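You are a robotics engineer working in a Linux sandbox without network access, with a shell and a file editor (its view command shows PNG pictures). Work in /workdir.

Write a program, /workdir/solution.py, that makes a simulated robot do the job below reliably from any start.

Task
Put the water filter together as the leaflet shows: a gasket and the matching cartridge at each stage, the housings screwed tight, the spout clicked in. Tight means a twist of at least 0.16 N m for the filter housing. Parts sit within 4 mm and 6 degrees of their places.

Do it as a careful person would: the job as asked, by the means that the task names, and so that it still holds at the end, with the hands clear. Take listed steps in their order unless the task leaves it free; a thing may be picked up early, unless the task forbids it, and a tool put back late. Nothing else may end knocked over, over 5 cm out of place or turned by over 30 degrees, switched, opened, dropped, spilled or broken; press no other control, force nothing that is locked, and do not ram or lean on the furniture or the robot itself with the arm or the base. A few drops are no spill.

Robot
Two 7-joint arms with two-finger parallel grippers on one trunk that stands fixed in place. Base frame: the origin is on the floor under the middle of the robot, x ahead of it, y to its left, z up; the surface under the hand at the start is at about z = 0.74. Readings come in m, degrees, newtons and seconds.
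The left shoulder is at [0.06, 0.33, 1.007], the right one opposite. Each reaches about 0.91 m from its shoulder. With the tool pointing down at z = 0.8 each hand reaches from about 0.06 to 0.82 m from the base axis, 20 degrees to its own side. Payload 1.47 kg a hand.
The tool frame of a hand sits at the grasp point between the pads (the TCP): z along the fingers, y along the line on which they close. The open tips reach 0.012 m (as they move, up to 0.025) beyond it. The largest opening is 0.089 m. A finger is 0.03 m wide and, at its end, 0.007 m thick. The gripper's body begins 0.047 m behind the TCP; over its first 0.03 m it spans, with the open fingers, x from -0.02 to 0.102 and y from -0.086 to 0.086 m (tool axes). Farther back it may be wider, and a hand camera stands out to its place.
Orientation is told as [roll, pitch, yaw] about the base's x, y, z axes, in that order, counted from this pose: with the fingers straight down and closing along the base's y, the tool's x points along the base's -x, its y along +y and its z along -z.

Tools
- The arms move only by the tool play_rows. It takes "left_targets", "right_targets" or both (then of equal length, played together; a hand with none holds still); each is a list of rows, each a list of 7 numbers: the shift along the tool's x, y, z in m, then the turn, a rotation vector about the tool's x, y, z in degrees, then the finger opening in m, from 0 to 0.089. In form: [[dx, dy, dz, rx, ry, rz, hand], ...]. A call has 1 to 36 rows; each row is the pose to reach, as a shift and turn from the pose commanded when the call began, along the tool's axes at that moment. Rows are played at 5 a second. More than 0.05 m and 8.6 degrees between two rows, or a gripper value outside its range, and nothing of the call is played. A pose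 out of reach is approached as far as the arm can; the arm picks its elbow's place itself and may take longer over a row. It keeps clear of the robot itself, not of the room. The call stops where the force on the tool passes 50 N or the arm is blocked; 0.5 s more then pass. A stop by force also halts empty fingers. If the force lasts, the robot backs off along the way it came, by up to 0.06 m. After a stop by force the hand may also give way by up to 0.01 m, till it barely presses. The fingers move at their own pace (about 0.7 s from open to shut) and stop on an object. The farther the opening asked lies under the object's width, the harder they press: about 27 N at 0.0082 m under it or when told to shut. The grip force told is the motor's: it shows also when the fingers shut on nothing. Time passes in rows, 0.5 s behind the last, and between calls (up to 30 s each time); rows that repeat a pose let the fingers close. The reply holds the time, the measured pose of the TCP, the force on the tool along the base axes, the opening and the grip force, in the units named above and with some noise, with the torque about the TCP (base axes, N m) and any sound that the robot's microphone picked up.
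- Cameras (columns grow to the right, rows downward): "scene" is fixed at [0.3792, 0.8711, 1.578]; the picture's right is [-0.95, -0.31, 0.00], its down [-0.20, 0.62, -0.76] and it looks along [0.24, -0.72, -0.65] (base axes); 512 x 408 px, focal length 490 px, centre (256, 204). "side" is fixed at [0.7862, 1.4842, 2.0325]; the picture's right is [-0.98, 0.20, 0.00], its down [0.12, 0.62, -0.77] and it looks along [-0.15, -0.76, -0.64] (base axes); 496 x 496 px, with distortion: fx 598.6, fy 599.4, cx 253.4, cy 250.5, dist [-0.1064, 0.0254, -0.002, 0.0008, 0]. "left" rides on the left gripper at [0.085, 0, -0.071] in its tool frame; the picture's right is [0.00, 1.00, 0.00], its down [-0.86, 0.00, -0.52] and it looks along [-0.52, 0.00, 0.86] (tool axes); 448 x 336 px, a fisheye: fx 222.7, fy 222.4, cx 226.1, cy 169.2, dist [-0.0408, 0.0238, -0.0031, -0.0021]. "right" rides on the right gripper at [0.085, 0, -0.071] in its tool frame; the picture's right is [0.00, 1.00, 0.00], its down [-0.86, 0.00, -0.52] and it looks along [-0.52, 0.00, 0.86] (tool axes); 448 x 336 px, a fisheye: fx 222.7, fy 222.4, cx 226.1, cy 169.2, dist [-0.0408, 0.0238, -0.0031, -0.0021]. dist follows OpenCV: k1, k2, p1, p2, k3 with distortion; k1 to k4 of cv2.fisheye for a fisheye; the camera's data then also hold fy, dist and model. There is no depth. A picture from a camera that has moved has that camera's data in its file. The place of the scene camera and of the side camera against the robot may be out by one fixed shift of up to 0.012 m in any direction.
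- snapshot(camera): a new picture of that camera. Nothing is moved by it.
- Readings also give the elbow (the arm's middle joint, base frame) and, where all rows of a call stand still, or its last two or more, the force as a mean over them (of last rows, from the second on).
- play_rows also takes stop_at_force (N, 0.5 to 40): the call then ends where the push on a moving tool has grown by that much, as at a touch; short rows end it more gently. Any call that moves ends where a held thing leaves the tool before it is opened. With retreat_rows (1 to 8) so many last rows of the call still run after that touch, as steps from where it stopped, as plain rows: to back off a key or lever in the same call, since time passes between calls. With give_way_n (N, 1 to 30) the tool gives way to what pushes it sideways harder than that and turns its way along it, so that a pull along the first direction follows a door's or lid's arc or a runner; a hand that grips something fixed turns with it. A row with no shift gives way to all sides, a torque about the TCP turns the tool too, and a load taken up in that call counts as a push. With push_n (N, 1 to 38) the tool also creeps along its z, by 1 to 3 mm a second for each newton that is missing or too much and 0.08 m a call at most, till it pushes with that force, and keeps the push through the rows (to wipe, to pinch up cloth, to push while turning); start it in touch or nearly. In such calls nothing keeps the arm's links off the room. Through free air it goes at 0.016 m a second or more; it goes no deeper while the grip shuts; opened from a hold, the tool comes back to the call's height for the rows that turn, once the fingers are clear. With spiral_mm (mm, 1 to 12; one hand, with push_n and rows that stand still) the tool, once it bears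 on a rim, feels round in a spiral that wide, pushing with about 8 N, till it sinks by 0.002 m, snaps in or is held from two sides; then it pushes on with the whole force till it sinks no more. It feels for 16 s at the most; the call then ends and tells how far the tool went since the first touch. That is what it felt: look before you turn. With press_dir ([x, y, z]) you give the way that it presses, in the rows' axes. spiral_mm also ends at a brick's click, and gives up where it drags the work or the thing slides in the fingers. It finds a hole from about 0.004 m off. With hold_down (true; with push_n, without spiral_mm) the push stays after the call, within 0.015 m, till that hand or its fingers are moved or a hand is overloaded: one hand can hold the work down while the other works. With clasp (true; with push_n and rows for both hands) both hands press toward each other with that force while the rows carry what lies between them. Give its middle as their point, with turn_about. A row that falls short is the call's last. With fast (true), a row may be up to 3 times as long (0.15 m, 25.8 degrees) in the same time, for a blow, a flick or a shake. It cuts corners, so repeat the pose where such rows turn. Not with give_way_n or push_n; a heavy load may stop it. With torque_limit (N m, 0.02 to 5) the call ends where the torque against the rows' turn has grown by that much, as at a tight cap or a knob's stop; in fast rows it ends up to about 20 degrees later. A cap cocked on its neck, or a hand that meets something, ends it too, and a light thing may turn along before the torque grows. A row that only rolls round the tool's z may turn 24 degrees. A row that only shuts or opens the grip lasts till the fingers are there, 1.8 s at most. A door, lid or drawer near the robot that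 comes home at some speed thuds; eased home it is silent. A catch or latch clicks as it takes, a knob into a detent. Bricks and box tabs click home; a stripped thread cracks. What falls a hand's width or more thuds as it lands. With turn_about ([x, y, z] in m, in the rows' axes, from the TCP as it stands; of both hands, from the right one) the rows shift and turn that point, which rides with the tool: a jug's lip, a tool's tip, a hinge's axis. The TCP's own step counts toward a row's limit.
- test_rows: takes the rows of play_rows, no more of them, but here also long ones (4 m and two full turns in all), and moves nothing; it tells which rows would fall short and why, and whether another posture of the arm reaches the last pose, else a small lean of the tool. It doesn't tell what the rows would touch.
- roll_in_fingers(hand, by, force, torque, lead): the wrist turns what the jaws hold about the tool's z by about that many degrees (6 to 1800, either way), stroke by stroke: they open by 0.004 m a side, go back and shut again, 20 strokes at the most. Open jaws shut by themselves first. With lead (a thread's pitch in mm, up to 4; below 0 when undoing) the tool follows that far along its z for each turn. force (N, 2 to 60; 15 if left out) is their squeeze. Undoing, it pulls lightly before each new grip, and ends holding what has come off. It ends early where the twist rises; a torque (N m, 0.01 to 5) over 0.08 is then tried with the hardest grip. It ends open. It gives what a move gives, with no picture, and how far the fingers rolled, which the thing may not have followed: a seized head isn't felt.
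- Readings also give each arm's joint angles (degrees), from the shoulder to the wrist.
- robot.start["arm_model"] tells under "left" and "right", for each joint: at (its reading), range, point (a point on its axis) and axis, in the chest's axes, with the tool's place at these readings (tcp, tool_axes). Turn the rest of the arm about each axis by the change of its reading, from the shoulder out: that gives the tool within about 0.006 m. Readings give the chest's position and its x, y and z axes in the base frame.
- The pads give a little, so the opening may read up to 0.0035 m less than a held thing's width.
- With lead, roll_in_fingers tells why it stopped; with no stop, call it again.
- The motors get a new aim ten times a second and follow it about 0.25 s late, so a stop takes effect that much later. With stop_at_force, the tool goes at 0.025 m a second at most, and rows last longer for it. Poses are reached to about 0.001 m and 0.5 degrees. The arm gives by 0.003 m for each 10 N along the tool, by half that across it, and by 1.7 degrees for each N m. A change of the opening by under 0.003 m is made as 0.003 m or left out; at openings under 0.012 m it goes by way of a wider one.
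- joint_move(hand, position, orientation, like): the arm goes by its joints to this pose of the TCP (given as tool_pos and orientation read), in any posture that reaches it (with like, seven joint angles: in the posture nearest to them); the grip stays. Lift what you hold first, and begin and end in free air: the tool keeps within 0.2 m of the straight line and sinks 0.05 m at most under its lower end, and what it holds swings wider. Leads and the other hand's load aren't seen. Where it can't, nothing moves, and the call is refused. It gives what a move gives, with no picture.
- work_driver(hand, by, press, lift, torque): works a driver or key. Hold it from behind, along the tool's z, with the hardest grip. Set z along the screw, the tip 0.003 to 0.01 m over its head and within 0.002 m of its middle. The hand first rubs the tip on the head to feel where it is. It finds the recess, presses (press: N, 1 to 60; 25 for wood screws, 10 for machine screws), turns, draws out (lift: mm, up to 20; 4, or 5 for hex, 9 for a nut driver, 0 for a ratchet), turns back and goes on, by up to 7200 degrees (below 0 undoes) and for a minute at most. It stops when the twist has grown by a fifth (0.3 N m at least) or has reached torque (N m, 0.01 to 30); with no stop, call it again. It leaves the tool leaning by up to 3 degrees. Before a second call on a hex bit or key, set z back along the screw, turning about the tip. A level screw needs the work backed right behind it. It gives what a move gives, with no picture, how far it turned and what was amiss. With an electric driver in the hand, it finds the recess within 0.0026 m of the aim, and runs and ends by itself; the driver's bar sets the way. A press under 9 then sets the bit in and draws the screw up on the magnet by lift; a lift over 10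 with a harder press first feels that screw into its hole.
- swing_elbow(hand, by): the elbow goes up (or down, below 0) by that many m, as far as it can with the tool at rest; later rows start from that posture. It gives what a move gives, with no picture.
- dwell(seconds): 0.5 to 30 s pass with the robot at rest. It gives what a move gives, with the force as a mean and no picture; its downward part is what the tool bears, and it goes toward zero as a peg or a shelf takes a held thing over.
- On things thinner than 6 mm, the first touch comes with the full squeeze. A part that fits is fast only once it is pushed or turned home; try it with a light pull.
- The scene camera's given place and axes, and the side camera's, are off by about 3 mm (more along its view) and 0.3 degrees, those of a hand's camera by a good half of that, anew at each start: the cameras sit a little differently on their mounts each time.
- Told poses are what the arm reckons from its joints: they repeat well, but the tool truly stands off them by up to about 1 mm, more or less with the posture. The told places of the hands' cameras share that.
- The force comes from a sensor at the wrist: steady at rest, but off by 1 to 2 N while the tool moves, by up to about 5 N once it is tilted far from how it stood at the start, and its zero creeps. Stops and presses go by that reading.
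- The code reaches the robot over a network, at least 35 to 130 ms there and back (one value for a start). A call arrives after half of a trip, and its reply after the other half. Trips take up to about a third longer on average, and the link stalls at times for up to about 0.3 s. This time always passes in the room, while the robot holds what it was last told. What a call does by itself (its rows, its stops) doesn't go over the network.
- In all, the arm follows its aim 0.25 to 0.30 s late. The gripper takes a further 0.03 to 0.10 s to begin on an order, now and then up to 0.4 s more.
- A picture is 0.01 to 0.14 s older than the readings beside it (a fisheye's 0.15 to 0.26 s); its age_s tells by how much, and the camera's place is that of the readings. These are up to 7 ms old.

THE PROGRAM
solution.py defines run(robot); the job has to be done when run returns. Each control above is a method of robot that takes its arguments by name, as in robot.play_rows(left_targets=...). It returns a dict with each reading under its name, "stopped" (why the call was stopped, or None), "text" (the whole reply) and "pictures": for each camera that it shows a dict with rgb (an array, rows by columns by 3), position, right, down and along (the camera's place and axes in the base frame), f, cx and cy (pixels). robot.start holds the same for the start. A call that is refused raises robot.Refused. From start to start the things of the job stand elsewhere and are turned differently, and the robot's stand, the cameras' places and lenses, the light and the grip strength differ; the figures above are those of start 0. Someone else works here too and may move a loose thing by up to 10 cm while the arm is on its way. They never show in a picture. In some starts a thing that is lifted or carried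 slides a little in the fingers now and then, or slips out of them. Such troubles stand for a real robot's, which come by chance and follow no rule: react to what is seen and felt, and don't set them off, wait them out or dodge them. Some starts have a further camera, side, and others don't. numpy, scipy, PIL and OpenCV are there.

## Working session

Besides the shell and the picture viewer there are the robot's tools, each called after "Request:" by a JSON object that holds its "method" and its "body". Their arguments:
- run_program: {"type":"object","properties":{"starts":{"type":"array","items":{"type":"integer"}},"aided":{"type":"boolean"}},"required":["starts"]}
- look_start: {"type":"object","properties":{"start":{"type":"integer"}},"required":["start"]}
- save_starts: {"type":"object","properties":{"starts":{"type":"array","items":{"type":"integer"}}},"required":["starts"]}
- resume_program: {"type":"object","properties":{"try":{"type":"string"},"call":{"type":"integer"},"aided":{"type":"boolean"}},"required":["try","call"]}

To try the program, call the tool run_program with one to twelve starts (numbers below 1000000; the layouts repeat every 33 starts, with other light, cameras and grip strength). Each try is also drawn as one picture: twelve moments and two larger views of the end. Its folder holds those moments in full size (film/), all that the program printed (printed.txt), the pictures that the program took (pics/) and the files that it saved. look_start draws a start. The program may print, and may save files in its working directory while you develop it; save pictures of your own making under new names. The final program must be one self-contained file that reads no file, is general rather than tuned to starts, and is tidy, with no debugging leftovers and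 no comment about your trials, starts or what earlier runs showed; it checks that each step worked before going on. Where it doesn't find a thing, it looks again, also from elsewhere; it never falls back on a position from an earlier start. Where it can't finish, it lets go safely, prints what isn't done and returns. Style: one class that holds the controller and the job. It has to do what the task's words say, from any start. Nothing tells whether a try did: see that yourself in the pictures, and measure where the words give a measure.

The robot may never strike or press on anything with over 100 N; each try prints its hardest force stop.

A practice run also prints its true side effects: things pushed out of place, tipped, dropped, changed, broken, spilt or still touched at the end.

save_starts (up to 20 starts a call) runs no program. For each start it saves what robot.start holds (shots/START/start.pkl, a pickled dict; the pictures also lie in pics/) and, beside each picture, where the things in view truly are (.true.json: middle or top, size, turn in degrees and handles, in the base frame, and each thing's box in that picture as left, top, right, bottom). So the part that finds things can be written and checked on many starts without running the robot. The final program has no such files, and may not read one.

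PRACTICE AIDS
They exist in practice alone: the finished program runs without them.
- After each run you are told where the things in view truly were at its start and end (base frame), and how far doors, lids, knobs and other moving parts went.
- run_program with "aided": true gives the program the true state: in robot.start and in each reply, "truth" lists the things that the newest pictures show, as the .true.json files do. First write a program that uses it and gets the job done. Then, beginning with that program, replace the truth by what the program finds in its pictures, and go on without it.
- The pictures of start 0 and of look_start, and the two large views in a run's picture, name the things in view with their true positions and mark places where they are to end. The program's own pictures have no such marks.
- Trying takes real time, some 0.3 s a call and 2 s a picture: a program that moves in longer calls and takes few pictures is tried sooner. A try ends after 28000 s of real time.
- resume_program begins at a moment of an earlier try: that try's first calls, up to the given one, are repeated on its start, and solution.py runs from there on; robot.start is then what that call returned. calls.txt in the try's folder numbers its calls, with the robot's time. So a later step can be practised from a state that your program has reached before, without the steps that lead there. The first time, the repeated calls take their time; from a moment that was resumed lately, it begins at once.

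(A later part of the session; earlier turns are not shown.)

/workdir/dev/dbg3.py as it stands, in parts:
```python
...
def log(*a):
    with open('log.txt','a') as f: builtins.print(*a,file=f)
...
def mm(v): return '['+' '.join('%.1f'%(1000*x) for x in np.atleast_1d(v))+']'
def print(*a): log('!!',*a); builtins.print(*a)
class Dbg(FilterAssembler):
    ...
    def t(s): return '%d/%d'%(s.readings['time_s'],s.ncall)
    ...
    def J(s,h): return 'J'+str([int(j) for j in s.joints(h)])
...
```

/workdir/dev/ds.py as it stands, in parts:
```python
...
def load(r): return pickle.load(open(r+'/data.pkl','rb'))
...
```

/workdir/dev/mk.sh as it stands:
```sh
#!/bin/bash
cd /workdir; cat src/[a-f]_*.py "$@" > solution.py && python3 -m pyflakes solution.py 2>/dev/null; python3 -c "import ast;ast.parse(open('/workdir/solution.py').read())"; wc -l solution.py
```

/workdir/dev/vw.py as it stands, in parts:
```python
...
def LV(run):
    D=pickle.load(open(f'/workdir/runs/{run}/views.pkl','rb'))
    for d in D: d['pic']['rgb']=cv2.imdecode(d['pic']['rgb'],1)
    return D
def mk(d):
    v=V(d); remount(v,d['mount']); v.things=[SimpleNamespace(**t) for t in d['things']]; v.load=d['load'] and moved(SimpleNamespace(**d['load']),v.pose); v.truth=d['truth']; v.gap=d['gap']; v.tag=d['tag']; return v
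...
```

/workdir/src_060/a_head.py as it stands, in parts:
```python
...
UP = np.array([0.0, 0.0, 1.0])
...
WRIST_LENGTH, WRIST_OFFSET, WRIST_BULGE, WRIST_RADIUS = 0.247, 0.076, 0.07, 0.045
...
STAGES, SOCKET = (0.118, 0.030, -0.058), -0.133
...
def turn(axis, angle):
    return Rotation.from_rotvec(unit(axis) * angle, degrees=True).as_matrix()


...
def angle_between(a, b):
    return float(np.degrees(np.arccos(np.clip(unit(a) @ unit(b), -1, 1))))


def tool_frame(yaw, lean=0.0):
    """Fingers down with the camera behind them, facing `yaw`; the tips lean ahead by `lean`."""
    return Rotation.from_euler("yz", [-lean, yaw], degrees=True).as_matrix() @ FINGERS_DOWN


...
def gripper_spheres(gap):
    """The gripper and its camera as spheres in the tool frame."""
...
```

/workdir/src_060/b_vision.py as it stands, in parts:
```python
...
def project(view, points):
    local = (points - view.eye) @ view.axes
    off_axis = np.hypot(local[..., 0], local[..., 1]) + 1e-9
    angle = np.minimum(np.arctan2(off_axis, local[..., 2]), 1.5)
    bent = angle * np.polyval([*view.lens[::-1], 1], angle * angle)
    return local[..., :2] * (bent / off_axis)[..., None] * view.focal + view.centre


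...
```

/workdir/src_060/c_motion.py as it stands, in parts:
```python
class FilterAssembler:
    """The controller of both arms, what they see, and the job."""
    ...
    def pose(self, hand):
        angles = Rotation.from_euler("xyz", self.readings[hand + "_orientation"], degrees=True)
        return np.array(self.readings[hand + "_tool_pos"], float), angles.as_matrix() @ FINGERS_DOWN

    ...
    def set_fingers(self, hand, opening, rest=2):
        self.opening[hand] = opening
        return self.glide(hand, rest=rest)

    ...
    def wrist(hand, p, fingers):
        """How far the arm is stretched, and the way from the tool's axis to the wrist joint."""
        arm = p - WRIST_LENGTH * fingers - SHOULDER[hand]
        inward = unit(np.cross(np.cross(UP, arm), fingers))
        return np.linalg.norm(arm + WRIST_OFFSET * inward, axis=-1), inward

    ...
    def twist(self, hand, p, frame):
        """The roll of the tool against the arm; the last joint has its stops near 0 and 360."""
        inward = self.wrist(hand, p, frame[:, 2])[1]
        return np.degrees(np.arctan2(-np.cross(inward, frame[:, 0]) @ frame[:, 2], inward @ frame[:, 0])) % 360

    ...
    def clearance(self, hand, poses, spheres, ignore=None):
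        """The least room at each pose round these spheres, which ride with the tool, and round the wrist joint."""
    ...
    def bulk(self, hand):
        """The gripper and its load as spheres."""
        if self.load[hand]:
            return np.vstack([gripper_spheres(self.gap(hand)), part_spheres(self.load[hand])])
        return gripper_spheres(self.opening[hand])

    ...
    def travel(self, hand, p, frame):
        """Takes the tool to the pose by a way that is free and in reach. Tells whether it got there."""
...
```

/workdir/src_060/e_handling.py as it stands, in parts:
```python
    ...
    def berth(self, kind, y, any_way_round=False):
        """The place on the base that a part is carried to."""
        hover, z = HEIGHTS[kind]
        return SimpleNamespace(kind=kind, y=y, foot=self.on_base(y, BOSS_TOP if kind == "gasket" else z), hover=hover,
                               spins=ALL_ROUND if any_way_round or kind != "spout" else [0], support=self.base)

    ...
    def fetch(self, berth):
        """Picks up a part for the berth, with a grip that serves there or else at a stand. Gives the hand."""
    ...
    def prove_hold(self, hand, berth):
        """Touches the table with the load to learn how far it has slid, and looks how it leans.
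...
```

View /workdir/view/v1.png

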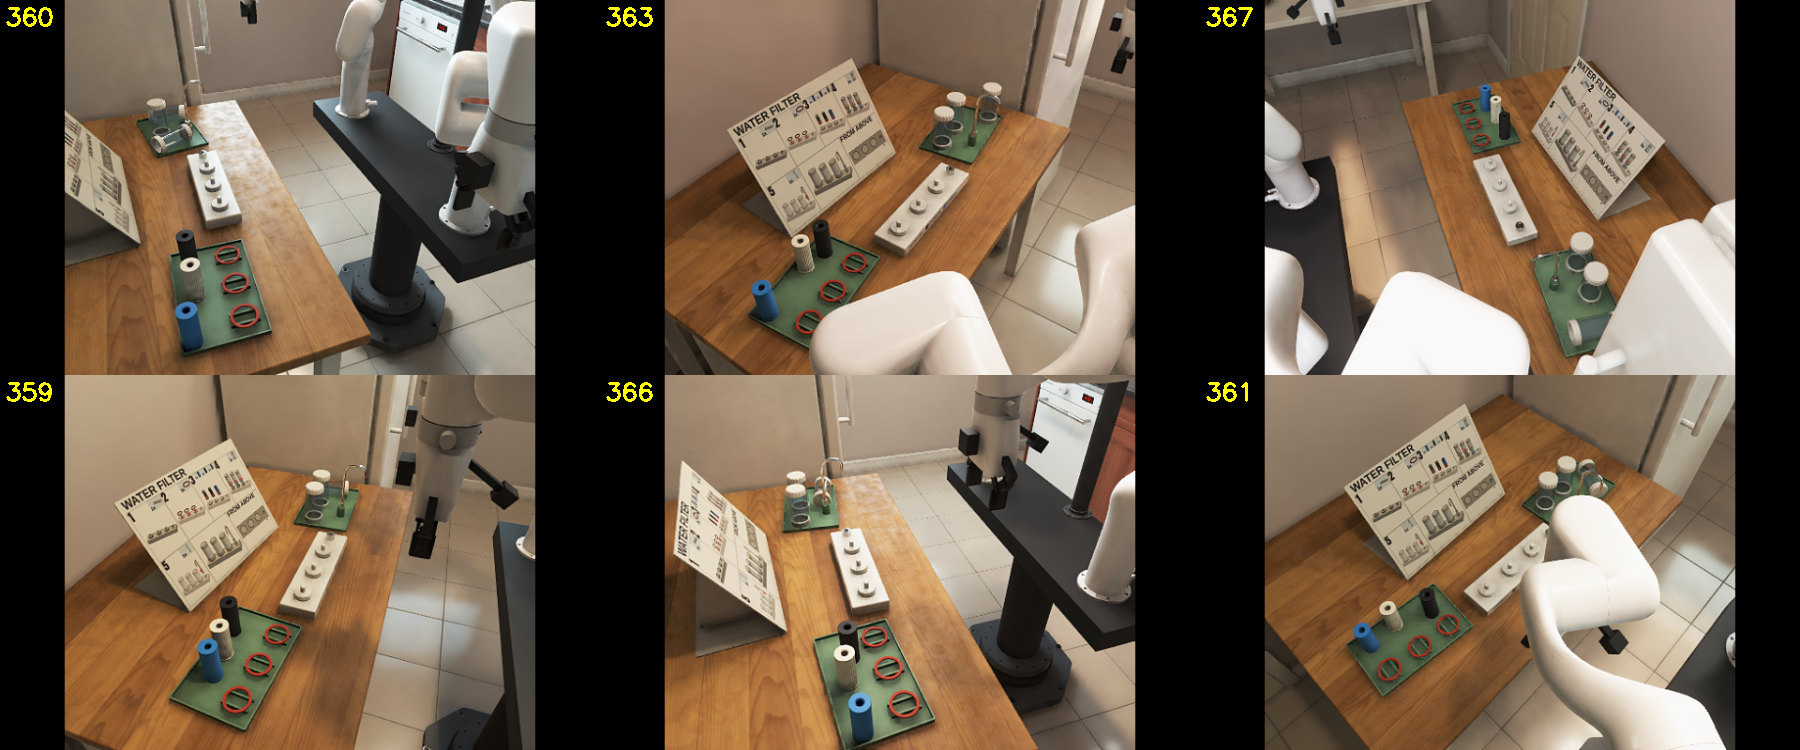

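```bash
cd /workdir; cat dev/vw.py; cat dev/common.py | head -40; grep -n "def new_view" -A22 src/b_vision.py | head -60; grep -n "def project" -A14 src/b_vision.py; for s in 360 363 367; do echo == $s; grep -n "fit_housing\|grip\|SET DOWN\|STRAIGHTEN\|SWING\|FAILED\|cannot" runs/060_start$s/log.txt | sed -n '/fit_housing/,$p' | cut -c1-170; done
```

```text
import sys,glob,pickle; sys.path.insert(0,'/workdir/dev')
from pv import *
def LV(run):
    D=pickle.load(open(f'/workdir/runs/{run}/views.pkl','rb'))
    for d in D: d['pic']['rgb']=cv2.imdecode(d['pic']['rgb'],1)
    return D
def mk(d):
    v=V(d); remount(v,d['mount']); v.things=[SimpleNamespace(**t) for t in d['things']]; v.load=d['load'] and moved(SimpleNamespace(**d['load']),v.pose); v.truth=d['truth']; v.gap=d['gap']; v.tag=d['tag']; return v
if __name__=='__main__':
    ims=[];tags=[]
    for a in sys.argv[2:]:
        run,idx=a.split(':'); D=LV(run)
        for i in eval('['+idx+']'):
            v=mk(D[i]); ims.append(draw(v,[v.load] if v.load and 'd' in sys.argv[1] else [],2)); tags.append(f'{run[4:]} v{i} {D[i]["tag"][:14]}')
    n=int(sys.argv[1][0]); mont(ims,n,'/workdir/view/v1.png',min(1,1900/n/896),tags)
import pickle,json,glob
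def load(i): return pickle.load(open(f'/workdir/shots/{i}/start.pkl','rb'))
def truth(i):
    th={}
    for f in glob.glob(f'/workdir/shots/{i}/pics/*.true.json'):
        for t in json.load(open(f))['things']:
            th[(t['name'],tuple(t['centre']))]=t
    return [th[k] for k in sorted(th)]
132:def new_view(picture, pose, gap):
133-    """A picture of a hand's fisheye, with a mask of the pixels that the gripper leaves free."""
134-    rgb = balanced(picture["rgb"])
135-    view = SimpleNamespace(pose=pose, rgb=rgb, maps=colour_maps(rgb), eye=np.array(picture["position"], float),
136-                           axes=np.array([picture["right"], picture["down"], picture["along"]], float).T,
137-                           focal=np.array([picture["f"], picture.get("fy", picture["f"])]),
138-                           centre=np.array([picture["cx"], picture["cy"]]) - 0.5, lens=list(picture["dist"])[:4])
139-    view.free = np.zeros(rgb.shape[:2], np.float32)
140-    cv2.circle(view.free[2:-2, 2:-2], tuple(int(v) - 2 for v in view.centre), int(0.97 * view.focal[0]), 1, -1)
141-    mask_gripper(view, pose, gap)
142-    return view
143-
144-
145-def mask_gripper(view, pose, gap):
146-    for corners in gripper_blocks(gap):
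147-        hull = cv2.convexHull(project(view, pose[0] + corners @ pose[1].T).round().astype(np.int32))
148-        cv2.fillConvexPoly(view.free, hull, 0)
149-        cv2.polylines(view.free, [hull], True, 0, 4)
150-
151-
152-def gripper_blocks(gap):
153-    """Convex blocks in the tool frame that cover the fingers and the palm."""
154-    tip, half = tip_reach(gap), gap / 2
116:def project(view, points):
117-    local = (points - view.eye) @ view.axes
118-    off_axis = np.hypot(local[..., 0], local[..., 1]) + 1e-9
119-    angle = np.minimum(np.arctan2(off_axis, local[..., 2]), 1.5)
120-    bent = angle * np.polyval([*view.lens[::-1], 1], angle * angle)
121-    return local[..., :2] * (bent / off_axis)[..., None] * view.focal + view.centre
122-
123-
124-def sample(image, pixels):
125-    """The image's values at these places; 0 outside it."""
126-    flat = pixels.reshape(-1, 2).astype(np.float32)
127-    padded = np.resize(flat, (len(flat) // 1024 + 1, 1024, 2))
128-    values = cv2.remap(image, padded, None, cv2.INTER_LINEAR)
129-    return values.reshape(-1, *image.shape[2:])[:len(flat)].reshape(pixels.shape[:-1] + image.shape[2:])
130-
== 360
105:386/260 fit_housing(0,) cpu 29
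108:   401/273 grip right housing lean 18 twist 194 gap 0.0577 28.7 miss [-0.1 0.3 0.7] Fz 0.2
120:   461/306 grip left housing lean 0 twist 270 gap 0.0573 28.1 miss [-1.4 -0.4 0.6] Fz 1.6
123:534/308 fit_housing(1,) cpu 33
126:   551/323 grip right housing lean 21 twist 207 gap 0.0573 27.7 miss [0.0 -0.6 0.5] Fz 0.5
127:   553/324 SET DOWN
132:   585/341 SWING from right J[57, -17, -11, 144, -121, 36, -46] [461.5 -17.2 1040.2] [ 0.9  0.3 -0.3]
133:   588/342 STRAIGHTEN right J[59, 14, -8, 146, -139, 58, -10] J[-2, -33, -10, 134, -6, 78, -143]
136:   602/355 grip right housing lean 10 twist 338 gap 0.0577 27.7 miss [-0.1 -0.5 0.1] Fz -0.3
148:   657/387 grip left housing lean 0 twist 269 gap 0.0577 28.2 miss [-0.5 -0.3 0.3] Fz 1.0
151:730/389 fit_housing(2,) cpu 38
153:   741/397 SWING from right J[64, -40, -63, 127, -56, 51, 39] [554.9 -435.0 1040.4] [ 0.5 -0.1 -0.9]
154:   744/398 STRAIGHTEN right J[94, -36, -104, 124, -72, 31, 51] J[-16, -32, 0, 134, 0, 78, 1]
156:   757/408 grip right housing lean 29 twist 178 gap 0.0561 27.4 miss [0.8 -0.4 0.4] Fz -0.7
157:   758/409 SET DOWN
162:   800/426 SWING from right J[28, -15, 11, 137, 110, 5, 69] [482.5 -40.9 1040.0] [ 0.6  0.6 -0.5]
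163:   803/427 STRAIGHTEN right J[15, 5, 16, 140, 158, 26, 12] J[-27, -33, 8, 134, 4, 78, 145]
166:   819/440 grip right housing lean 0 twist 24 gap 0.058 27.8 miss [0.2 0.6 0.0] Fz 0.3
178:   868/471 grip right housing lean 0 twist 270 gap 0.0573 28.0 miss [-0.0 0.5 0.6] Fz -0.1
184:   952/483 grip right spout lean 2 twist 191 gap 0.0087 28.0 miss [-0.1 -0.1 0.2] Fz -0.4
186:   962/491 TRAVEL FAILED left [551.8 -3.4 1068.7] [ 0.3 -0.5 -0.8] tw 334 lag 0.0 cannot 0 J[-19, -1, 49, 115, 35, 33, 127]
== 363
120:470/325 fit_housing(0,) cpu 35
123:   488/340 grip right housing lean 18 twist 66 gap 0.0576 28.2 miss [-0.1 -0.0 0.3] Fz 0.4
135:   542/371 grip left housing lean 0 twist 269 gap 0.0576 28.1 miss [-1.1 0.8 0.4] Fz 0.7
138:613/373 fit_housing(1,) cpu 37
141:   627/385 grip right housing lean 10 twist 24 gap 0.058 27.7 miss [0.3 0.2 0.4] Fz -0.1
153:   685/418 grip left housing lean 0 twist 269 gap 0.058 27.5 miss [-0.4 0.1 -0.6] Fz -0.2
156:756/420 fit_housing(2,) cpu 40
159:   774/435 grip right housing lean 0 twist 33 gap 0.0572 27.8 miss [-0.3 0.6 -0.3] Fz 0.5
171:   830/467 grip right housing lean 0 twist 269 gap 0.0576 27.5 miss [0.3 0.1 -0.3] Fz 0.3
177:   916/482 grip right spout lean 1 twist 185 gap 0.0086 27.6 miss [-0.0 -0.1 -0.5] Fz 0.4
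== 367
101:385/261 fit_housing(0,) cpu 28
104:   402/274 grip right housing lean 10 twist 242 gap 0.058 27.8 miss [-0.1 -0.4 0.6] Fz 0.7
105:   403/275 SET DOWN
112:   437/298 grip left housing lean 0 twist 320 gap 0.0572 27.4 miss [0.1 -0.0 -0.2] Fz 0.5
124:   481/326 grip left housing lean 0 twist 270 gap 0.0572 28.3 miss [-0.0 0.4 -0.1] Fz -0.1
127:554/328 fit_housing(1,) cpu 34
130:   571/343 grip right housing lean 18 twist 186 gap 0.058 27.7 miss [0.6 -0.3 -0.4] Fz 0.1
142:   628/376 grip left housing lean 0 twist 269 gap 0.0576 27.9 miss [-0.1 -0.2 0.6] Fz -0.1
145:701/378 fit_housing(2,) cpu 37
148:   719/393 grip right housing lean 0 twist 176 gap 0.0554 27.6 miss [-0.7 -0.1 0.7] Fz 0.9
149:   720/394 SET DOWN
154:   752/411 SWING from right J[85, 19, -28, 147, 45, -72, -4] [464.1 -16.0 1039.7] [1.  0.3 0. ]
155:   756/412 STRAIGHTEN right J[63, 66, -7, 126, 45, -94, 14] J[-15, -32, 0, 134, 0, 77, 0]
158:   773/427 grip left housing lean 0 twist 320 gap 0.0572 27.8 miss [-0.1 -0.4 -0.9] Fz -0.2
170:   816/457 grip left housing lean 0 twist 270 gap 0.0572 28.0 miss [0.2 0.1 0.2] Fz -0.1
176:   906/474 grip right spout lean 1 twist 165 gap 0.0086 28.4 miss [-0.4 -0.1 0.3] Fz 0.6
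```

```bash
cd /workdir; cat > dev/q38.py <<'EOF'
import sys; sys.path.insert(0,'/workdir/dev')
from vw import *
ims=[];tags=[]
for a in sys.argv[1:]:
    run=a; D=LV(run); mid=[t for t in D[20]['things'] if t['kind']=='base'][0]['foot'][1]
    sc=[]
    for i,d in enumerate(D):
        v=mk(d); to=np.array([0.53,mid-0.58,0.85])-v.eye; sc.append((angle_between(to,v.axes[:,2])+60*np.linalg.norm(to),i))
    for _,i in sorted(sc)[:3]:
        v=mk(D[i]); im=cv2.resize(D[i]['pic']['rgb'][...,::-1].copy(),None,fx=2,fy=2,interpolation=cv2.INTER_CUBIC)
        def line(a,b,c):
            P=np.linspace(a,b,30); P=P[((P-v.eye)@v.axes[:,2])>0.03]
            if len(P)>1: cv2.polylines(im,[((project(v,P)+0.5)*2-0.5).round().astype(np.int32)],False,c,1)
        y=mid-0.575
        for x in (0.46,0.51,0.56): line([x,y,0.74],[x,y,1.3],(0,255,0) if x==0.51 else (0,255,255))
        line([0.44,y,0.74],[0.9,y,0.74],(0,255,0)); line([0.44,y+0.01,0.74],[0.44,y+0.3,0.74],(255,0,0))
        cv2.putText(im,f'{run[9:]} v{i} eye {np.round(v.eye-[0,mid,0],2)}',(5,25),0,0.8,(0,255,255),2); ims.append(cv2.resize(im,None,fx=0.7,fy=0.7,interpolation=cv2.INTER_AREA))
cv2.imwrite('/workdir/view/v1.png',np.vstack([np.hstack(ims[j:j+3]) for j in range(0,len(ims),3)]))
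EOF
python3 dev/q38.py 060_start367 060_start363
```

```text
(no output)
```

View /workdir/view/v1.png

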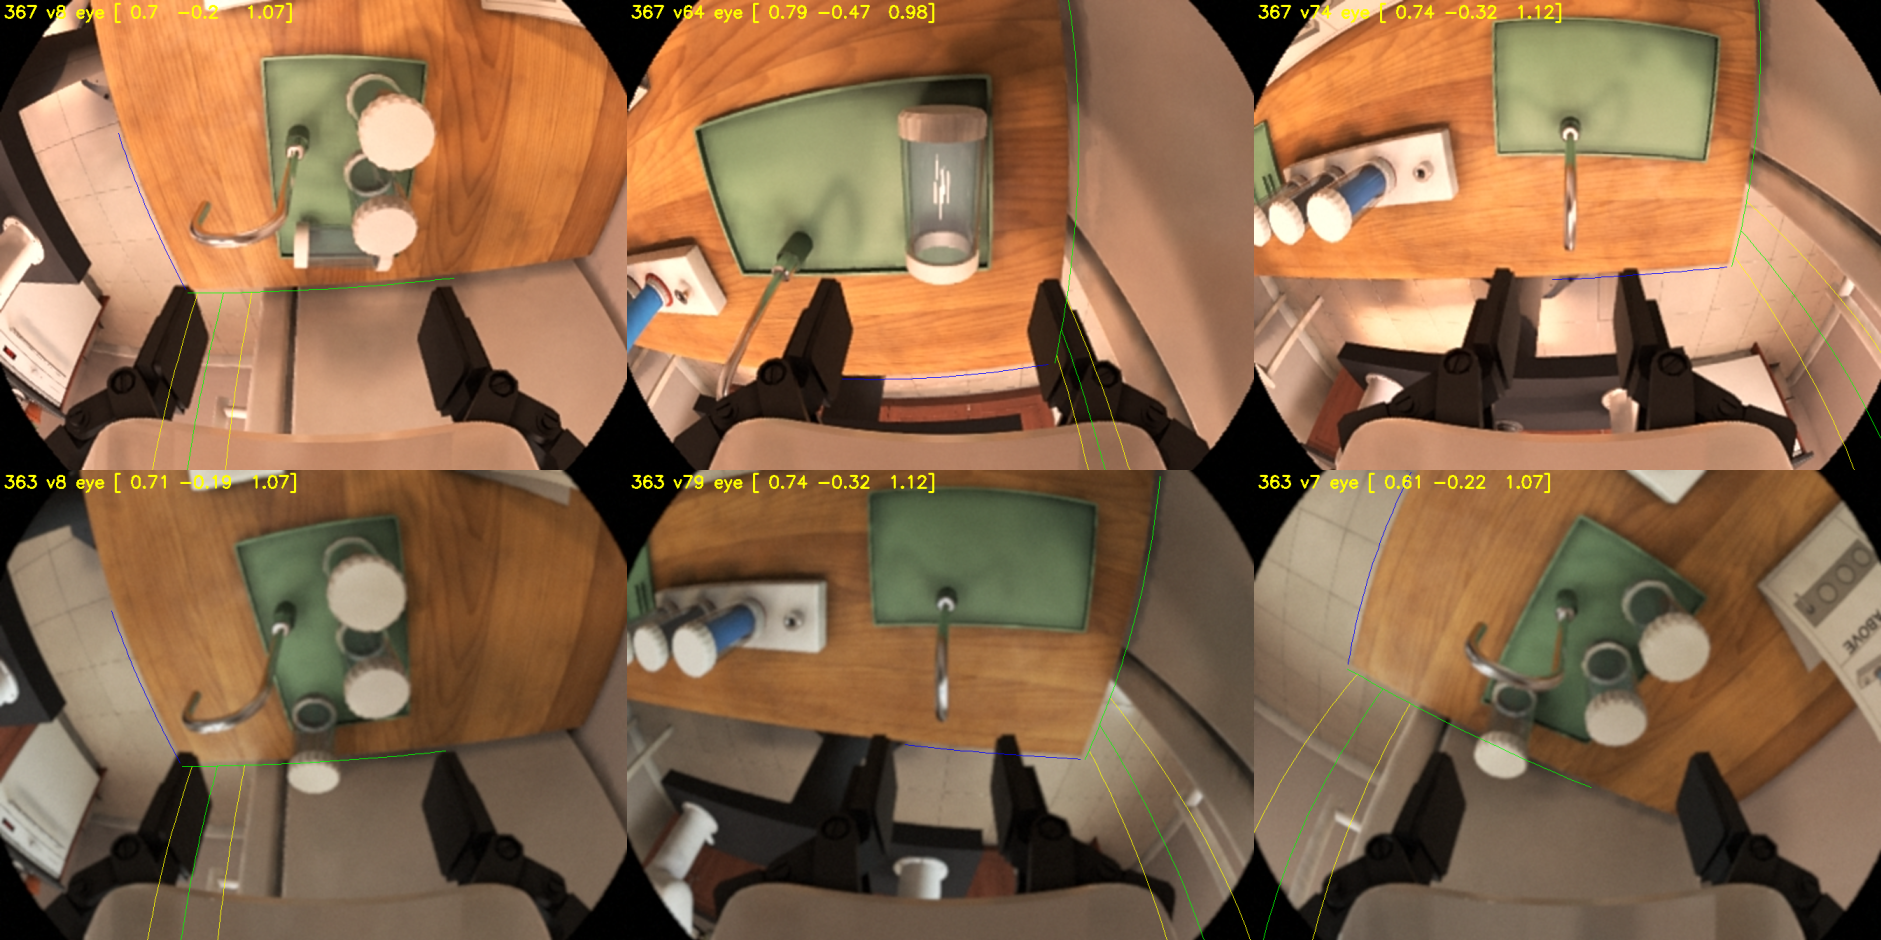

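```bash
cd /workdir; printf 'def run(robot):\n    robot.dwell(seconds=0.5)\n' > solution.py
```

```text
(no output)
```

Request:
{"method": "resume_program", "body": {"try": "runs/060_start363", "call": 1}}

```text
start 363: the program ran to its end; ended at 1 s after 1 calls; force stops 0; side effects: none; picture: runs/061_start363/film.png
truly, at the start (base frame, m): rubber gasket middle [0.667, 0.41, 0.755], turned -85.0 degrees; sediment cartridge middle [0.774, 0.302, 0.791], turned 160.0 degrees; rubber gasket middle [0.675, 0.323, 0.755], turned -85.0 degrees; carbon cartridge middle [0.767, 0.243, 0.791], turned -85.0 degrees; rubber gasket middle [0.683, 0.235, 0.755], turned -85.0 degrees; mineral cartridge middle [0.756, 0.438, 0.791], turned -18.0 degrees; filter housing middle [0.746, -0.276, 0.804], turned -84.0 degrees; filter housing middle [0.754, -0.364, 0.804], turned -84.0 degrees; filter housing middle [0.689, -0.474, 0.804], turned -34.0 degrees; gooseneck spout middle [0.64, -0.331, 0.837], turned -84.0 degrees
truly, at the end (base frame, m): rubber gasket middle [0.667, 0.41, 0.755], turned -85.0 degrees; sediment cartridge middle [0.774, 0.302, 0.791], turned 160.0 degrees; rubber gasket middle [0.675, 0.323, 0.755], turned -85.0 degrees; carbon cartridge middle [0.767, 0.243, 0.791], turned -85.0 degrees; rubber gasket middle [0.683, 0.235, 0.755], turned -85.0 degrees; mineral cartridge middle [0.756, 0.438, 0.791], turned -18.0 degrees; filter housing middle [0.746, -0.276, 0.804], turned -84.0 degrees; filter housing middle [0.754, -0.364, 0.804], turned -84.0 degrees; filter housing middle [0.689, -0.474, 0.804], turned -34.0 degrees; gooseneck spout middle [0.64, -0.331, 0.837], turned -84.0 degrees
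```

```bash
cd /workdir; cat > dev/x61.py <<'EOF'


def run(robot):
    s = FilterAssembler(robot)
    s.table_middle = -0.012
    for p in ([0.5, -0.40, 1.0], [0.53, -0.474, 0.9], [0.56, -0.474, 0.9]):
        p = np.array(p)
        frames = [tool_frame(yaw) for yaw in range(0, 360, 15)]
        room = [s.clearance("right", [(p, f)], gripper_spheres(0.02))[0] if 30 < s.twist("right", p, f) < 330 else -1 for f in frames]
        s.opening["right"] = 0.02
        print(p, max(room), s.travel("right", p, frames[int(np.argmax(room))]), s.readings["right_wrist_force"], s.readings["right_elbow"])
EOF
dev/mk.sh dev/x61.py
```

```text
1673 solution.py
```

Request:
{"method": "resume_program", "body": {"try": "runs/060_start363", "call": 1}}

```text
start 363: the program ran to its end; ended at 4 s after 4 calls; force stops 0; side effects: none; picture: runs/062_start363/film.png
truly, at the start (base frame, m): rubber gasket middle [0.667, 0.41, 0.755], turned -85.0 degrees; sediment cartridge middle [0.774, 0.302, 0.791], turned 160.0 degrees; rubber gasket middle [0.675, 0.323, 0.755], turned -85.0 degrees; carbon cartridge middle [0.767, 0.243, 0.791], turned -85.0 degrees; rubber gasket middle [0.683, 0.235, 0.755], turned -85.0 degrees; mineral cartridge middle [0.756, 0.438, 0.791], turned -18.0 degrees; filter housing middle [0.746, -0.276, 0.804], turned -84.0 degrees; filter housing middle [0.754, -0.364, 0.804], turned -84.0 degrees; filter housing middle [0.689, -0.474, 0.804], turned -34.0 degrees; gooseneck spout middle [0.64, -0.331, 0.837], turned -84.0 degrees
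truly, at the end (base frame, m): rubber gasket middle [0.667, 0.41, 0.755], turned -85.0 degrees; sediment cartridge middle [0.774, 0.302, 0.791], turned 160.0 degrees; rubber gasket middle [0.675, 0.323, 0.755], turned -85.0 degrees; carbon cartridge middle [0.767, 0.243, 0.791], turned -85.0 degrees; rubber gasket middle [0.683, 0.235, 0.755], turned -85.0 degrees; mineral cartridge middle [0.756, 0.438, 0.791], turned -18.0 degrees; filter housing middle [0.746, -0.276, 0.804], turned -84.0 degrees; filter housing middle [0.754, -0.364, 0.804], turned -84.0 degrees; filter housing middle [0.689, -0.474, 0.804], turned -34.0 degrees; gooseneck spout middle [0.64, -0.331, 0.837], turned -84.0 degrees; parts tray middle [0.724, -0.367, 0.759], turned -84.0 degrees
[ 0.5 -0.4  1. ] 0.0848101222605404 False [0.0, 0.1, 0.1] [0.051, -0.3092, 1.304]
[ 0.53  -0.474  0.9  ] 0.028171837177289702 True [0.2, 0.1, 0.1] [0.1469, -0.3722, 1.289]
[ 0.56  -0.474  0.9  ] 0.021767177155691236 True [0.0, -0.1, 0.2] [0.17, -0.3839, 1.2782]
```

```bash
cd /workdir; cat dev/rs.py; sed -n 156,172p runs/060_start363/log.txt | cut -c1-200; sed -n 418,442p runs/060_start363/calls.txt; python3 - <<'EOF'
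import pickle
s=pickle.load(open('/workdir/shots/0/start.pkl','rb')); m=s['arm_model']['right']; print(m)
EOF
```

```text
"""rs.py RUN CALL [extra.py]: builds solution.py that resumes with the saved state of that run at that call."""
import sys,pickle,base64,subprocess
run,call=sys.argv[1],int(sys.argv[2])
S=pickle.load(open(f'/workdir/runs/{run}/states.pkl','rb'))
extra=open(sys.argv[3]).read() if len(sys.argv)>3 else 'X=Dbg\n'
open('/workdir/dev/_resume.py','w').write(f'''
import base64
STATE={base64.b64encode(S[call])!r}
{extra}
def run(robot):
    s=X(robot); vars(s).update(pickle.loads(base64.b64decode(STATE)))
    for k,v in vars(X(robot)).items(): vars(s).setdefault(k,v)
    S=s.steps(); names=[x[1].__name__+str(tuple(x[2:])) for x in S]
    S=S[names.index(s.tag):][:getattr(s,'NSTEPS',99)]; s.steps=lambda:S
    go(s,getattr(s,'experiment',s.assemble))
''')
subprocess.run(['dev/mk.sh','dev/dbg3.py','dev/_resume.py'],cwd='/workdir')
756/420 fit_housing(2,) cpu 40
     v73 housing OK 1 ev 0.77 0.78 0.67 sc 1.11 [688.9 -474.6 804.5] tilt 0.0
     v74 housing OK 1 ev 0.84 0.70 0.63 sc 1.01 [688.1 -474.6 804.5] tilt 0.0
   774/435 grip right housing lean 0 twist 33 gap 0.0572 27.8 miss [-0.3 0.6 -0.3] Fz 0.5
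   789/440 lower to [726.0] got [525.3 -80.4 740.2] F [0.8, -0.8, 0.5] gap 0.0572 27.5 lean 0 twist 31
       fit_load v75 1 1 score 1.15 tilt 0.4
       fit_load v75 1 1 score 1.12 tilt 0.3
     in hand change True [-0.0 -0.5 0.0] [-0.   0.2 -0. ]
     v76 base OK 1 ev 0.41 0.90 0.89 sc 1.34 [642.8 -12.4 740.0] tilt 0.0
       fit_load v76 1 1 score 0.87 tilt 0.5
   806/453 lower to [808.5] got [641.3 -70.0 808.9] F [1.3, -0.1, -0.9] gap 0.0576 27.4 lean 0 twist 34
   809/454 lower to [775.5] got [641.6 -70.4 787.0] F [1.0, -0.8, 0.2] gap 0.0576 28.0 lean 0 twist 34
     v77 housing OK 1 ev 0.83 0.77 0.37 sc 0.95 [642.0 -70.6 843.8] tilt 0.3
813/457 screw_housing(2,) cpu 42
     v78 base OK 1 ev 0.40 0.97 0.85 sc 1.39 [642.0 -12.2 740.0] tilt 0.0
   830/467 grip right housing lean 0 twist 269 gap 0.0576 27.5 miss [0.3 0.1 -0.3] Fz 0.3
   901/468 roll_in_fingers STOP the twist at the wrist rose to the torque asked for
418 685.4 s play_rows
419 754.8 s roll_in_fingers
420 756.8 s play_rows
421 757.5 s test_rows
422 761.0 s play_rows
423 761.1 s test_rows
424 763.7 s play_rows
425 763.7 s snapshot
426 763.9 s test_rows
427 765.1 s play_rows
428 765.2 s snapshot
429 765.4 s test_rows
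430 766.7 s play_rows
431 767.9 s play_rows
432 769.1 s play_rows
433 770.3 s play_rows
434 772.7 s play_rows
435 774.7 s play_rows
436 775.9 s play_rows
437 776.7 s test_rows
438 784.5 s play_rows
439 785.3 s play_rows
440 789.2 s play_rows
441 790.8 s play_rows
442 790.8 s snapshot
{'at': [22.48, -3.88, 2.7, 116.73, 0.26, 67.14, -154.88], 'range': [[-175.0, 175.0], [-116.0, 118.0], [-175.0, 175.0], [-3.0, 181.0], [-175.0, 175.0], [-95.0, 178.0], [-175.0, 175.0]], 'point': [[0.06, -0.33, 0.0], [0.06, -0.33, 0.0], [0.0417, -0.3376, 0.2923], [0.0891, -0.3153, 0.2959], [0.402, -0.1684, 0.2343], [0.402, -0.1684, 0.2343], [0.4708, -0.1361, 0.1373]], 'axis': [[0.0, 0.0, 1.0], [-0.3823, 0.924, 0.0], [-0.0626, -0.0259, 0.9977], [-0.4254, 0.905, -0.0032], [0.8345, 0.3909, -0.3884], [-0.4238, 0.9058, 0.0009], [-0.0003, 0.0009, -1.0]], 'slides': [False, False, False, False, False, False, False], 'tcp': [0.4708, -0.136, -0.0125], 'tool_axes': [[-1.0, 0.0008, 0.0003], [0.0008, 1.0, 0.0009], [-0.0003, 0.0009, -1.0]]}
```

```bash
cd /workdir; cat > dev/x63.py <<'EOF'
class X(Dbg):
    def fr(s):
        p,F=s.pose('right'); b=s.bulk('right'); P=p+b[:,:3]@F.T; g=(P[:,1]-b[:,3]); i=g.argmin()
        inward=s.wrist('right',p,F[:,2])[1]; j=p-WRIST_LENGTH*F[:,2]+WRIST_OFFSET*inward; w=j-WRIST_BULGE*np.cross(F[:,2],inward)
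        return 'p %s grip %d at x %d z %d; wrist %s bulge %s F %s T %s %s'%(mm(p),1000*(g[i]-s.table_middle+0.575),1000*P[i,0],1000*P[i,2],mm(j-[0,s.table_middle-0.575,0]),mm(w-[0,s.table_middle-0.575,0]),s.readings['right_wrist_force'],s.readings['right_ft_torque'],s.J('right'))
    def follow(s,hand,poses,**k):
        if k or hand!='right': return super().follow(hand,poses,**k)
        for i in range(0,len(poses),2):
            r=super().follow(hand,poses[i:i+2])
            if s.pose(hand)[0][1]<-0.33: log('   FR',s.t(),s.fr())
        return r
    def experiment(s):
        b=s.berth('housing',STAGES[2]); h=s.fetch(b); s.prove_hold(h,b)
EOF
python3 dev/rs.py 060_start363 420 dev/x63.py
```

```text
1762 solution.py
```

Request:
{"method": "resume_program", "body": {"try": "runs/060_start363", "call": 420}}

```text
start 363: the program ran to its end; ended at 813 s after 53 calls; force stops 0; side effects: purifier jar2 is still touched; picture: runs/063_start363/film.png
truly, at the start (base frame, m): rubber gasket middle [0.667, 0.41, 0.755], turned -85.0 degrees; sediment cartridge middle [0.774, 0.302, 0.791], turned 160.0 degrees; rubber gasket middle [0.675, 0.323, 0.755], turned -85.0 degrees; carbon cartridge middle [0.767, 0.243, 0.791], turned -85.0 degrees; rubber gasket middle [0.683, 0.235, 0.755], turned -85.0 degrees; mineral cartridge middle [0.756, 0.438, 0.791], turned -18.0 degrees; filter housing middle [0.746, -0.276, 0.804], turned -84.0 degrees; filter housing middle [0.754, -0.364, 0.804], turned -84.0 degrees; filter housing middle [0.689, -0.474, 0.804], turned -34.0 degrees; gooseneck spout middle [0.64, -0.331, 0.837], turned -84.0 degrees
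truly, at the end (base frame, m): rubber gasket middle [0.646, 0.106, 0.775], turned -91.0 degrees; sediment cartridge middle [0.646, 0.105, 0.835], turned -77.0 degrees; rubber gasket middle [0.644, 0.018, 0.775], turned -91.0 degrees; carbon cartridge middle [0.644, 0.018, 0.835], turned -105.0 degrees; rubber gasket middle [0.642, -0.07, 0.775], turned -106.0 degrees; mineral cartridge middle [0.643, -0.07, 0.835], turned -68.0 degrees; filter housing middle [0.645, 0.106, 0.838], turned -86.0 degrees; filter housing middle [0.644, 0.018, 0.838], turned -39.0 degrees; filter housing middle [0.525, -0.079, 0.82], turned 4.0 degrees; gooseneck spout middle [0.64, -0.331, 0.837], turned -84.0 degrees; filter base middle [0.643, -0.012, 0.772], turned -91.0 degrees; parts tray middle [0.724, -0.367, 0.759], turned -84.0 degrees; leaflet middle [0.948, 0.037, 0.873], turned -94.0 degrees
truly, parts that move: tall freezer door turns from 0 (shut) to 112 (open) degrees: 0 at the start, 0 to 0 on the way, 0 at the end
```

```bash
cd /workdir; cut -c1-260 runs/063_start363/log.txt
```

```text
   FR 762/424 p [442.8 -433.1 1026.0] grip 74 at x 464 z 1088; wrist [370.1 175.2 1273.2] bulge [352.0 107.5 1273.4] F [1.0, 0.3, -0.1] T [-0.04, 0.15, 0.0] J[-17, -15, 2, 123, 0, 72, 147]
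   FR 763/425 p [524.4 -447.0 1011.6] grip 61 at x 547 z 1074; wrist [451.0 160.0 1258.6] bulge [433.9 92.1 1258.8] F [0.7, -0.3, -0.5] T [0.04, 0.13, 0.0] J[-16, 0, 2, 109, 0, 70, 147]
   FR 765/426 p [605.4 -460.7 998.3] grip 47 at x 629 z 1060; wrist [530.8 144.4 1245.1] bulge [514.4 76.4 1244.9] F [0.9, -0.4, -0.2] T [0.07, 0.15, 0.0] J[-15, 16, 2, 90, 0, 72, 147]
   FR 766/427 p [687.6 -472.9 982.2] grip 36 at x 713 z 1044; wrist [614.3 132.2 1229.4] bulge [598.8 63.9 1229.6] F [1.0, -0.3, -0.7] T [0.05, 0.17, -0.01] J[-14, 36, 2, 62, -1, 80, 147]
   FR 767/428 p [687.6 -472.9 983.3] grip 36 at x 713 z 1046; wrist [613.7 132.4 1230.3] bulge [598.3 64.2 1230.5] F [1.1, -0.3, -0.1] T [0.05, 0.2, -0.01] J[-14, 36, 2, 62, -1, 80, 147]
     v0 housing OK 1 ev 0.77 0.81 0.61 sc 1.12 [688.3 -474.6 804.5] tilt 0.0
   FR 768/431 p [688.4 -474.6 914.8] grip 34 at x 714 z 977; wrist [614.0 131.1 1161.7] bulge [598.4 62.9 1161.9] F [1.2, 0.0, 0.5] T [0.0, 0.19, 0.0] J[-13, 37, 1, 72, -1, 69, 146]
   FR 769/432 p [687.7 -474.4 912.1] grip 34 at x 713 z 974; wrist [613.9 131.1 1159.1] bulge [598.2 62.9 1159.3] F [0.9, -0.3, -0.1] T [0.04, 0.16, 0.0] J[-13, 37, 1, 73, -1, 69, 146]
     v1 housing OK 1 ev 0.84 0.76 0.53 sc 1.02 [688.3 -474.6 804.5] tilt 0.0
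   FR 771/435 p [688.1 -474.6 886.4] grip 34 at x 714 z 948; wrist [615.3 129.6 1133.8] bulge [599.5 61.4 1133.7] F [0.8, -0.7, 0.0] T [0.1, 0.15, -0.01] J[-13, 39, 1, 74, 0, 66, 146]
   FR 772/436 p [688.0 -474.3 888.5] grip 34 at x 714 z 951; wrist [612.3 130.2 1135.1] bulge [596.6 62.0 1134.8] F [1.1, -0.5, -0.1] T [0.07, 0.18, 0.0] J[-14, 38, 1, 76, 0, 65, 146]
   FR 773/437 p [688.6 -475.3 887.5] grip 33 at x 714 z 950; wrist [612.8 129.6 1134.0] bulge [597.0 61.5 1133.8] F [0.9, -0.5, -0.1] T [0.07, 0.16, 0.0] J[-14, 38, 1, 75, 0, 65, 146]
   FR 774/438 p [688.6 -475.3 887.5] grip 33 at x 714 z 950; wrist [612.8 129.6 1134.0] bulge [597.0 61.5 1133.8] F [1.0, -0.5, -0.1] T [0.09, 0.17, -0.01] J[-14, 38, 1, 75, 0, 65, 146]
   FR 775/439 p [688.8 -473.7 887.6] grip 35 at x 715 z 950; wrist [613.0 131.1 1134.1] bulge [597.3 62.8 1133.9] F [1.1, -0.3, -0.1] T [0.04, 0.19, 0.0] J[-13, 38, 1, 75, 0, 65, 146]
   FR 776/440 p [688.8 -473.7 887.6] grip 35 at x 715 z 950; wrist [613.0 131.1 1134.1] bulge [597.3 62.8 1133.9] F [1.1, -0.5, -0.1] T [0.07, 0.18, 0.0] J[-13, 38, 1, 75, 0, 65, 146]
   FR 777/441 p [688.4 -475.0 888.7] grip 34 at x 714 z 951; wrist [612.2 129.8 1135.1] bulge [596.4 61.6 1134.8] F [1.2, -0.4, -0.1] T [0.06, 0.19, -0.01] J[-14, 38, 1, 75, 0, 65, 146]
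   FR 778/442 p [688.4 -474.9 888.5] grip 34 at x 714 z 951; wrist [612.6 130.0 1135.0] bulge [596.8 61.8 1134.8] F [1.1, -0.3, -0.1] T [0.05, 0.18, 0.0] J[-14, 38, 1, 75, 0, 65, 146]
   FR 781/444 p [687.9 -474.6 853.1] grip 47 at x 709 z 903; wrist [612.3 129.9 1099.7] bulge [596.4 61.7 1099.4] F [0.7, -0.3, 0.4] T [0.1, 0.19, 0.0] J[-13, 40, 1, 78, 0, 60, 146]
   FR 783/445 p [687.9 -474.6 853.1] grip 47 at x 709 z 903; wrist [612.3 129.9 1099.7] bulge [596.4 61.7 1099.4] F [0.7, -0.2, 0.4] T [0.1, 0.18, 0.0] J[-13, 40, 1, 78, 0, 60, 146]
   FR 783/446 p [687.9 -474.6 853.1] grip 47 at x 709 z 903; wrist [612.3 129.9 1099.7] bulge [596.4 61.7 1099.4] F [0.8, -0.1, 0.3] T [0.09, 0.18, 0.0] J[-13, 40, 1, 78, 0, 60, 146]
   783/446 grip right housing lean 0 twist 33 gap 0.0572 28.1 miss [-0.4 0.0 0.1] Fz 0.3
   FR 784/447 p [687.9 -475.1 866.5] grip 40 at x 711 z 922; wrist [611.7 129.7 1112.9] bulge [595.9 61.5 1112.6] F [0.9, -0.6, -1.1] T [0.09, 0.16, 0.0] J[-13, 39, 0, 77, 0, 62, 145]
   FR 785/448 p [687.9 -475.3 872.7] grip 39 at x 711 z 928; wrist [612.3 129.3 1119.3] bulge [596.4 61.1 1119.0] F [0.9, -0.5, -1.1] T [0.07, 0.16, 0.0] J[-13, 39, 0, 77, 0, 63, 145]
   FR 787/450 p [687.7 -474.8 896.9] grip 40 at x 711 z 952; wrist [611.9 130.1 1143.4] bulge [596.1 61.9 1143.2] F [1.2, -0.3, -1.1] T [0.04, 0.19, -0.01] J[-13, 37, 0, 75, 0, 66, 145]
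   FR 788/451 p [688.1 -456.9 896.7] grip 59 at x 713 z 952; wrist [613.4 146.5 1143.6] bulge [599.6 77.9 1143.7] F [1.3, -0.2, -1.0] T [0.02, 0.21, -0.01] J[-13, 37, 2, 76, -2, 66, 147]
   FR 789/452 p [666.6 -456.9 896.1] grip 58 at x 691 z 951; wrist [590.6 146.1 1142.7] bulge [576.2 77.6 1142.4] F [1.0, -0.5, -0.9] T [0.08, 0.17, 0.01] J[-13, 32, 2, 84, -1, 63, 146]
   FR 790/453 p [624.4 -457.3 896.3] grip 57 at x 648 z 952; wrist [548.7 146.9 1142.9] bulge [533.2 78.6 1142.6] F [1.3, -0.4, -1.0] T [0.06, 0.21, 0.0] J[-14, 24, 2, 96, 0, 58, 146]
   FR 791/454 p [583.5 -457.8 896.2] grip 57 at x 606 z 951; wrist [508.6 147.5 1142.9] bulge [491.9 79.5 1142.6] F [1.0, -0.7, -1.1] T [0.11, 0.18, -0.01] J[-15, 16, 1, 107, 0, 55, 145]
   FR 792/455 p [540.5 -457.5 896.4] grip 56 at x 562 z 952; wrist [465.8 149.7 1143.1] bulge [447.8 82.0 1142.9] F [1.3, -0.6, -1.2] T [0.09, 0.23, 0.0] J[-15, 9, 0, 117, 0, 52, 145]
   FR 793/456 p [520.5 -457.4 895.7] grip 56 at x 541 z 951; wrist [446.1 150.5 1142.4] bulge [427.3 83.1 1142.2] F [1.2, -0.4, -1.2] T [0.06, 0.21, -0.01] J[-15, 6, 0, 121, 0, 51, 145]
   FR 794/457 p [519.7 -415.8 895.8] grip 100 at x 545 z 951; wrist [444.2 185.9 1142.6] bulge [431.3 117.1 1142.4] F [1.1, -0.5, -1.0] T [0.08, 0.19, -0.01] J[-13, 4, 2, 124, 0, 51, 146]
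   FR 795/458 p [519.3 -373.8 896.1] grip 144 at x 550 z 952; wrist [442.7 221.4 1142.8] bulge [436.0 151.7 1142.8] F [1.2, -0.4, -1.0] T [0.08, 0.2, 0.0] J[-10, 3, 4, 125, 0, 51, 147]
   FR 796/459 p [519.9 -331.4 895.7] grip 185 at x 441 z 978; wrist [442.6 256.5 1142.3] bulge [442.3 186.5 1142.2] F [1.0, -0.5, -1.2] T [0.07, 0.16, 0.0] J[-7, 3, 7, 126, 0, 50, 147]
   809/469 lower to [726.0] got [525.5 -79.6 740.4] F [1.1, -0.5, 0.0] gap 0.0572 27.9 lean 0 twist 31
       fit_load v2 1 1 score 1.09 tilt 0.4
       fit_load v2 1 1 score 1.09 tilt 0.4
     in hand change True [0.3 -0.5 -0.1] [-0.1  0.6 -0. ]
812/473 real 72
```

```bash
cd /workdir; printf 'def run(robot):\n    robot.dwell(seconds=0.5)\n' > solution.py
```

```text
(no output)
```

Request:
{"method": "resume_program", "body": {"try": "runs/060_start363", "call": 420}}

```text
start 363: the program ran to its end; ended at 758 s after 1 calls; force stops 0; side effects: none; picture: runs/064_start363/film.png
truly, at the start (base frame, m): rubber gasket middle [0.667, 0.41, 0.755], turned -85.0 degrees; sediment cartridge middle [0.774, 0.302, 0.791], turned 160.0 degrees; rubber gasket middle [0.675, 0.323, 0.755], turned -85.0 degrees; carbon cartridge middle [0.767, 0.243, 0.791], turned -85.0 degrees; rubber gasket middle [0.683, 0.235, 0.755], turned -85.0 degrees; mineral cartridge middle [0.756, 0.438, 0.791], turned -18.0 degrees; filter housing middle [0.746, -0.276, 0.804], turned -84.0 degrees; filter housing middle [0.754, -0.364, 0.804], turned -84.0 degrees; filter housing middle [0.689, -0.474, 0.804], turned -34.0 degrees; gooseneck spout middle [0.64, -0.331, 0.837], turned -84.0 degrees
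truly, at the end (base frame, m): rubber gasket middle [0.646, 0.106, 0.775], turned -91.0 degrees; sediment cartridge middle [0.646, 0.105, 0.835], turned -77.0 degrees; rubber gasket middle [0.644, 0.018, 0.775], turned -91.0 degrees; carbon cartridge middle [0.644, 0.018, 0.835], turned -105.0 degrees; rubber gasket middle [0.642, -0.07, 0.775], turned -106.0 degrees; mineral cartridge middle [0.643, -0.07, 0.835], turned -68.0 degrees; filter housing middle [0.645, 0.106, 0.838], turned -86.0 degrees; filter housing middle [0.644, 0.018, 0.838], turned -39.0 degrees; filter housing middle [0.689, -0.474, 0.804], turned -34.0 degrees; gooseneck spout middle [0.64, -0.331, 0.837], turned -84.0 degrees; filter base middle [0.643, -0.012, 0.772], turned -91.0 degrees; leaflet middle [0.948, 0.037, 0.873], turned -94.0 degrees; parts tray middle [0.717, 0.327, 0.746], turned -85.0 degrees; parts tray middle [0.724, -0.367, 0.759], turned -84.0 degrees
```

```bash
cd /workdir; cat > dev/x63.py <<'EOF'
class X(Dbg):
    def experiment(s):
        s.opening['right']=0.01
        for p in ([0.6,-0.45,1.0],[0.6,-0.52,1.0]):
            p=np.array(p); F=tool_frame(-90,35); F=min((F@turn(UP,a) for a in (0,90,180,270)),key=lambda f:abs(s.twist('right',p,f)-180)-3000*s.clearance('right',[(p,f)],gripper_spheres(0.01))[0])
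            print(s.travel('right',p,F),s.clearance('right',[(p,F)],gripper_spheres(0.01)),s.pose('right')[0],s.J('right'))
            s.set_fingers('right',0.0); s.set_fingers('right',0.01)
EOF
python3 dev/rs.py 060_start363 420 dev/x63.py
```

```text
1756 solution.py
```

Request:
{"method": "resume_program", "body": {"try": "runs/060_start363", "call": 420}}

```text
start 363: the program ran to its end; ended at 770 s after 9 calls; force stops 0; side effects: none; picture: runs/065_start363/film.png
truly, at the start (base frame, m): rubber gasket middle [0.667, 0.41, 0.755], turned -85.0 degrees; sediment cartridge middle [0.774, 0.302, 0.791], turned 160.0 degrees; rubber gasket middle [0.675, 0.323, 0.755], turned -85.0 degrees; carbon cartridge middle [0.767, 0.243, 0.791], turned -85.0 degrees; rubber gasket middle [0.683, 0.235, 0.755], turned -85.0 degrees; mineral cartridge middle [0.756, 0.438, 0.791], turned -18.0 degrees; filter housing middle [0.746, -0.276, 0.804], turned -84.0 degrees; filter housing middle [0.754, -0.364, 0.804], turned -84.0 degrees; filter housing middle [0.689, -0.474, 0.804], turned -34.0 degrees; gooseneck spout middle [0.64, -0.331, 0.837], turned -84.0 degrees
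truly, at the end (base frame, m): rubber gasket middle [0.646, 0.106, 0.775], turned -91.0 degrees; sediment cartridge middle [0.646, 0.105, 0.835], turned -77.0 degrees; rubber gasket middle [0.644, 0.018, 0.775], turned -91.0 degrees; carbon cartridge middle [0.644, 0.018, 0.835], turned -105.0 degrees; rubber gasket middle [0.642, -0.07, 0.775], turned -106.0 degrees; mineral cartridge middle [0.643, -0.07, 0.835], turned -68.0 degrees; filter housing middle [0.645, 0.106, 0.838], turned -86.0 degrees; filter housing middle [0.644, 0.018, 0.838], turned -39.0 degrees; filter housing middle [0.689, -0.474, 0.804], turned -34.0 degrees; gooseneck spout middle [0.64, -0.331, 0.837], turned -84.0 degrees; filter base middle [0.643, -0.012, 0.772], turned -91.0 degrees; leaflet middle [0.948, 0.037, 0.873], turned -94.0 degrees; parts tray middle [0.724, -0.367, 0.759], turned -84.0 degrees; parts tray middle [0.717, 0.327, 0.746], turned -85.0 degrees
True [0.1] [ 0.6 -0.5  1. ] J[-2, 14, 3, 99, -37, 71, 14]
True [0.] [ 0.6 -0.5  1. ] J[-7, 14, 0, 99, -38, 66, 8]
```

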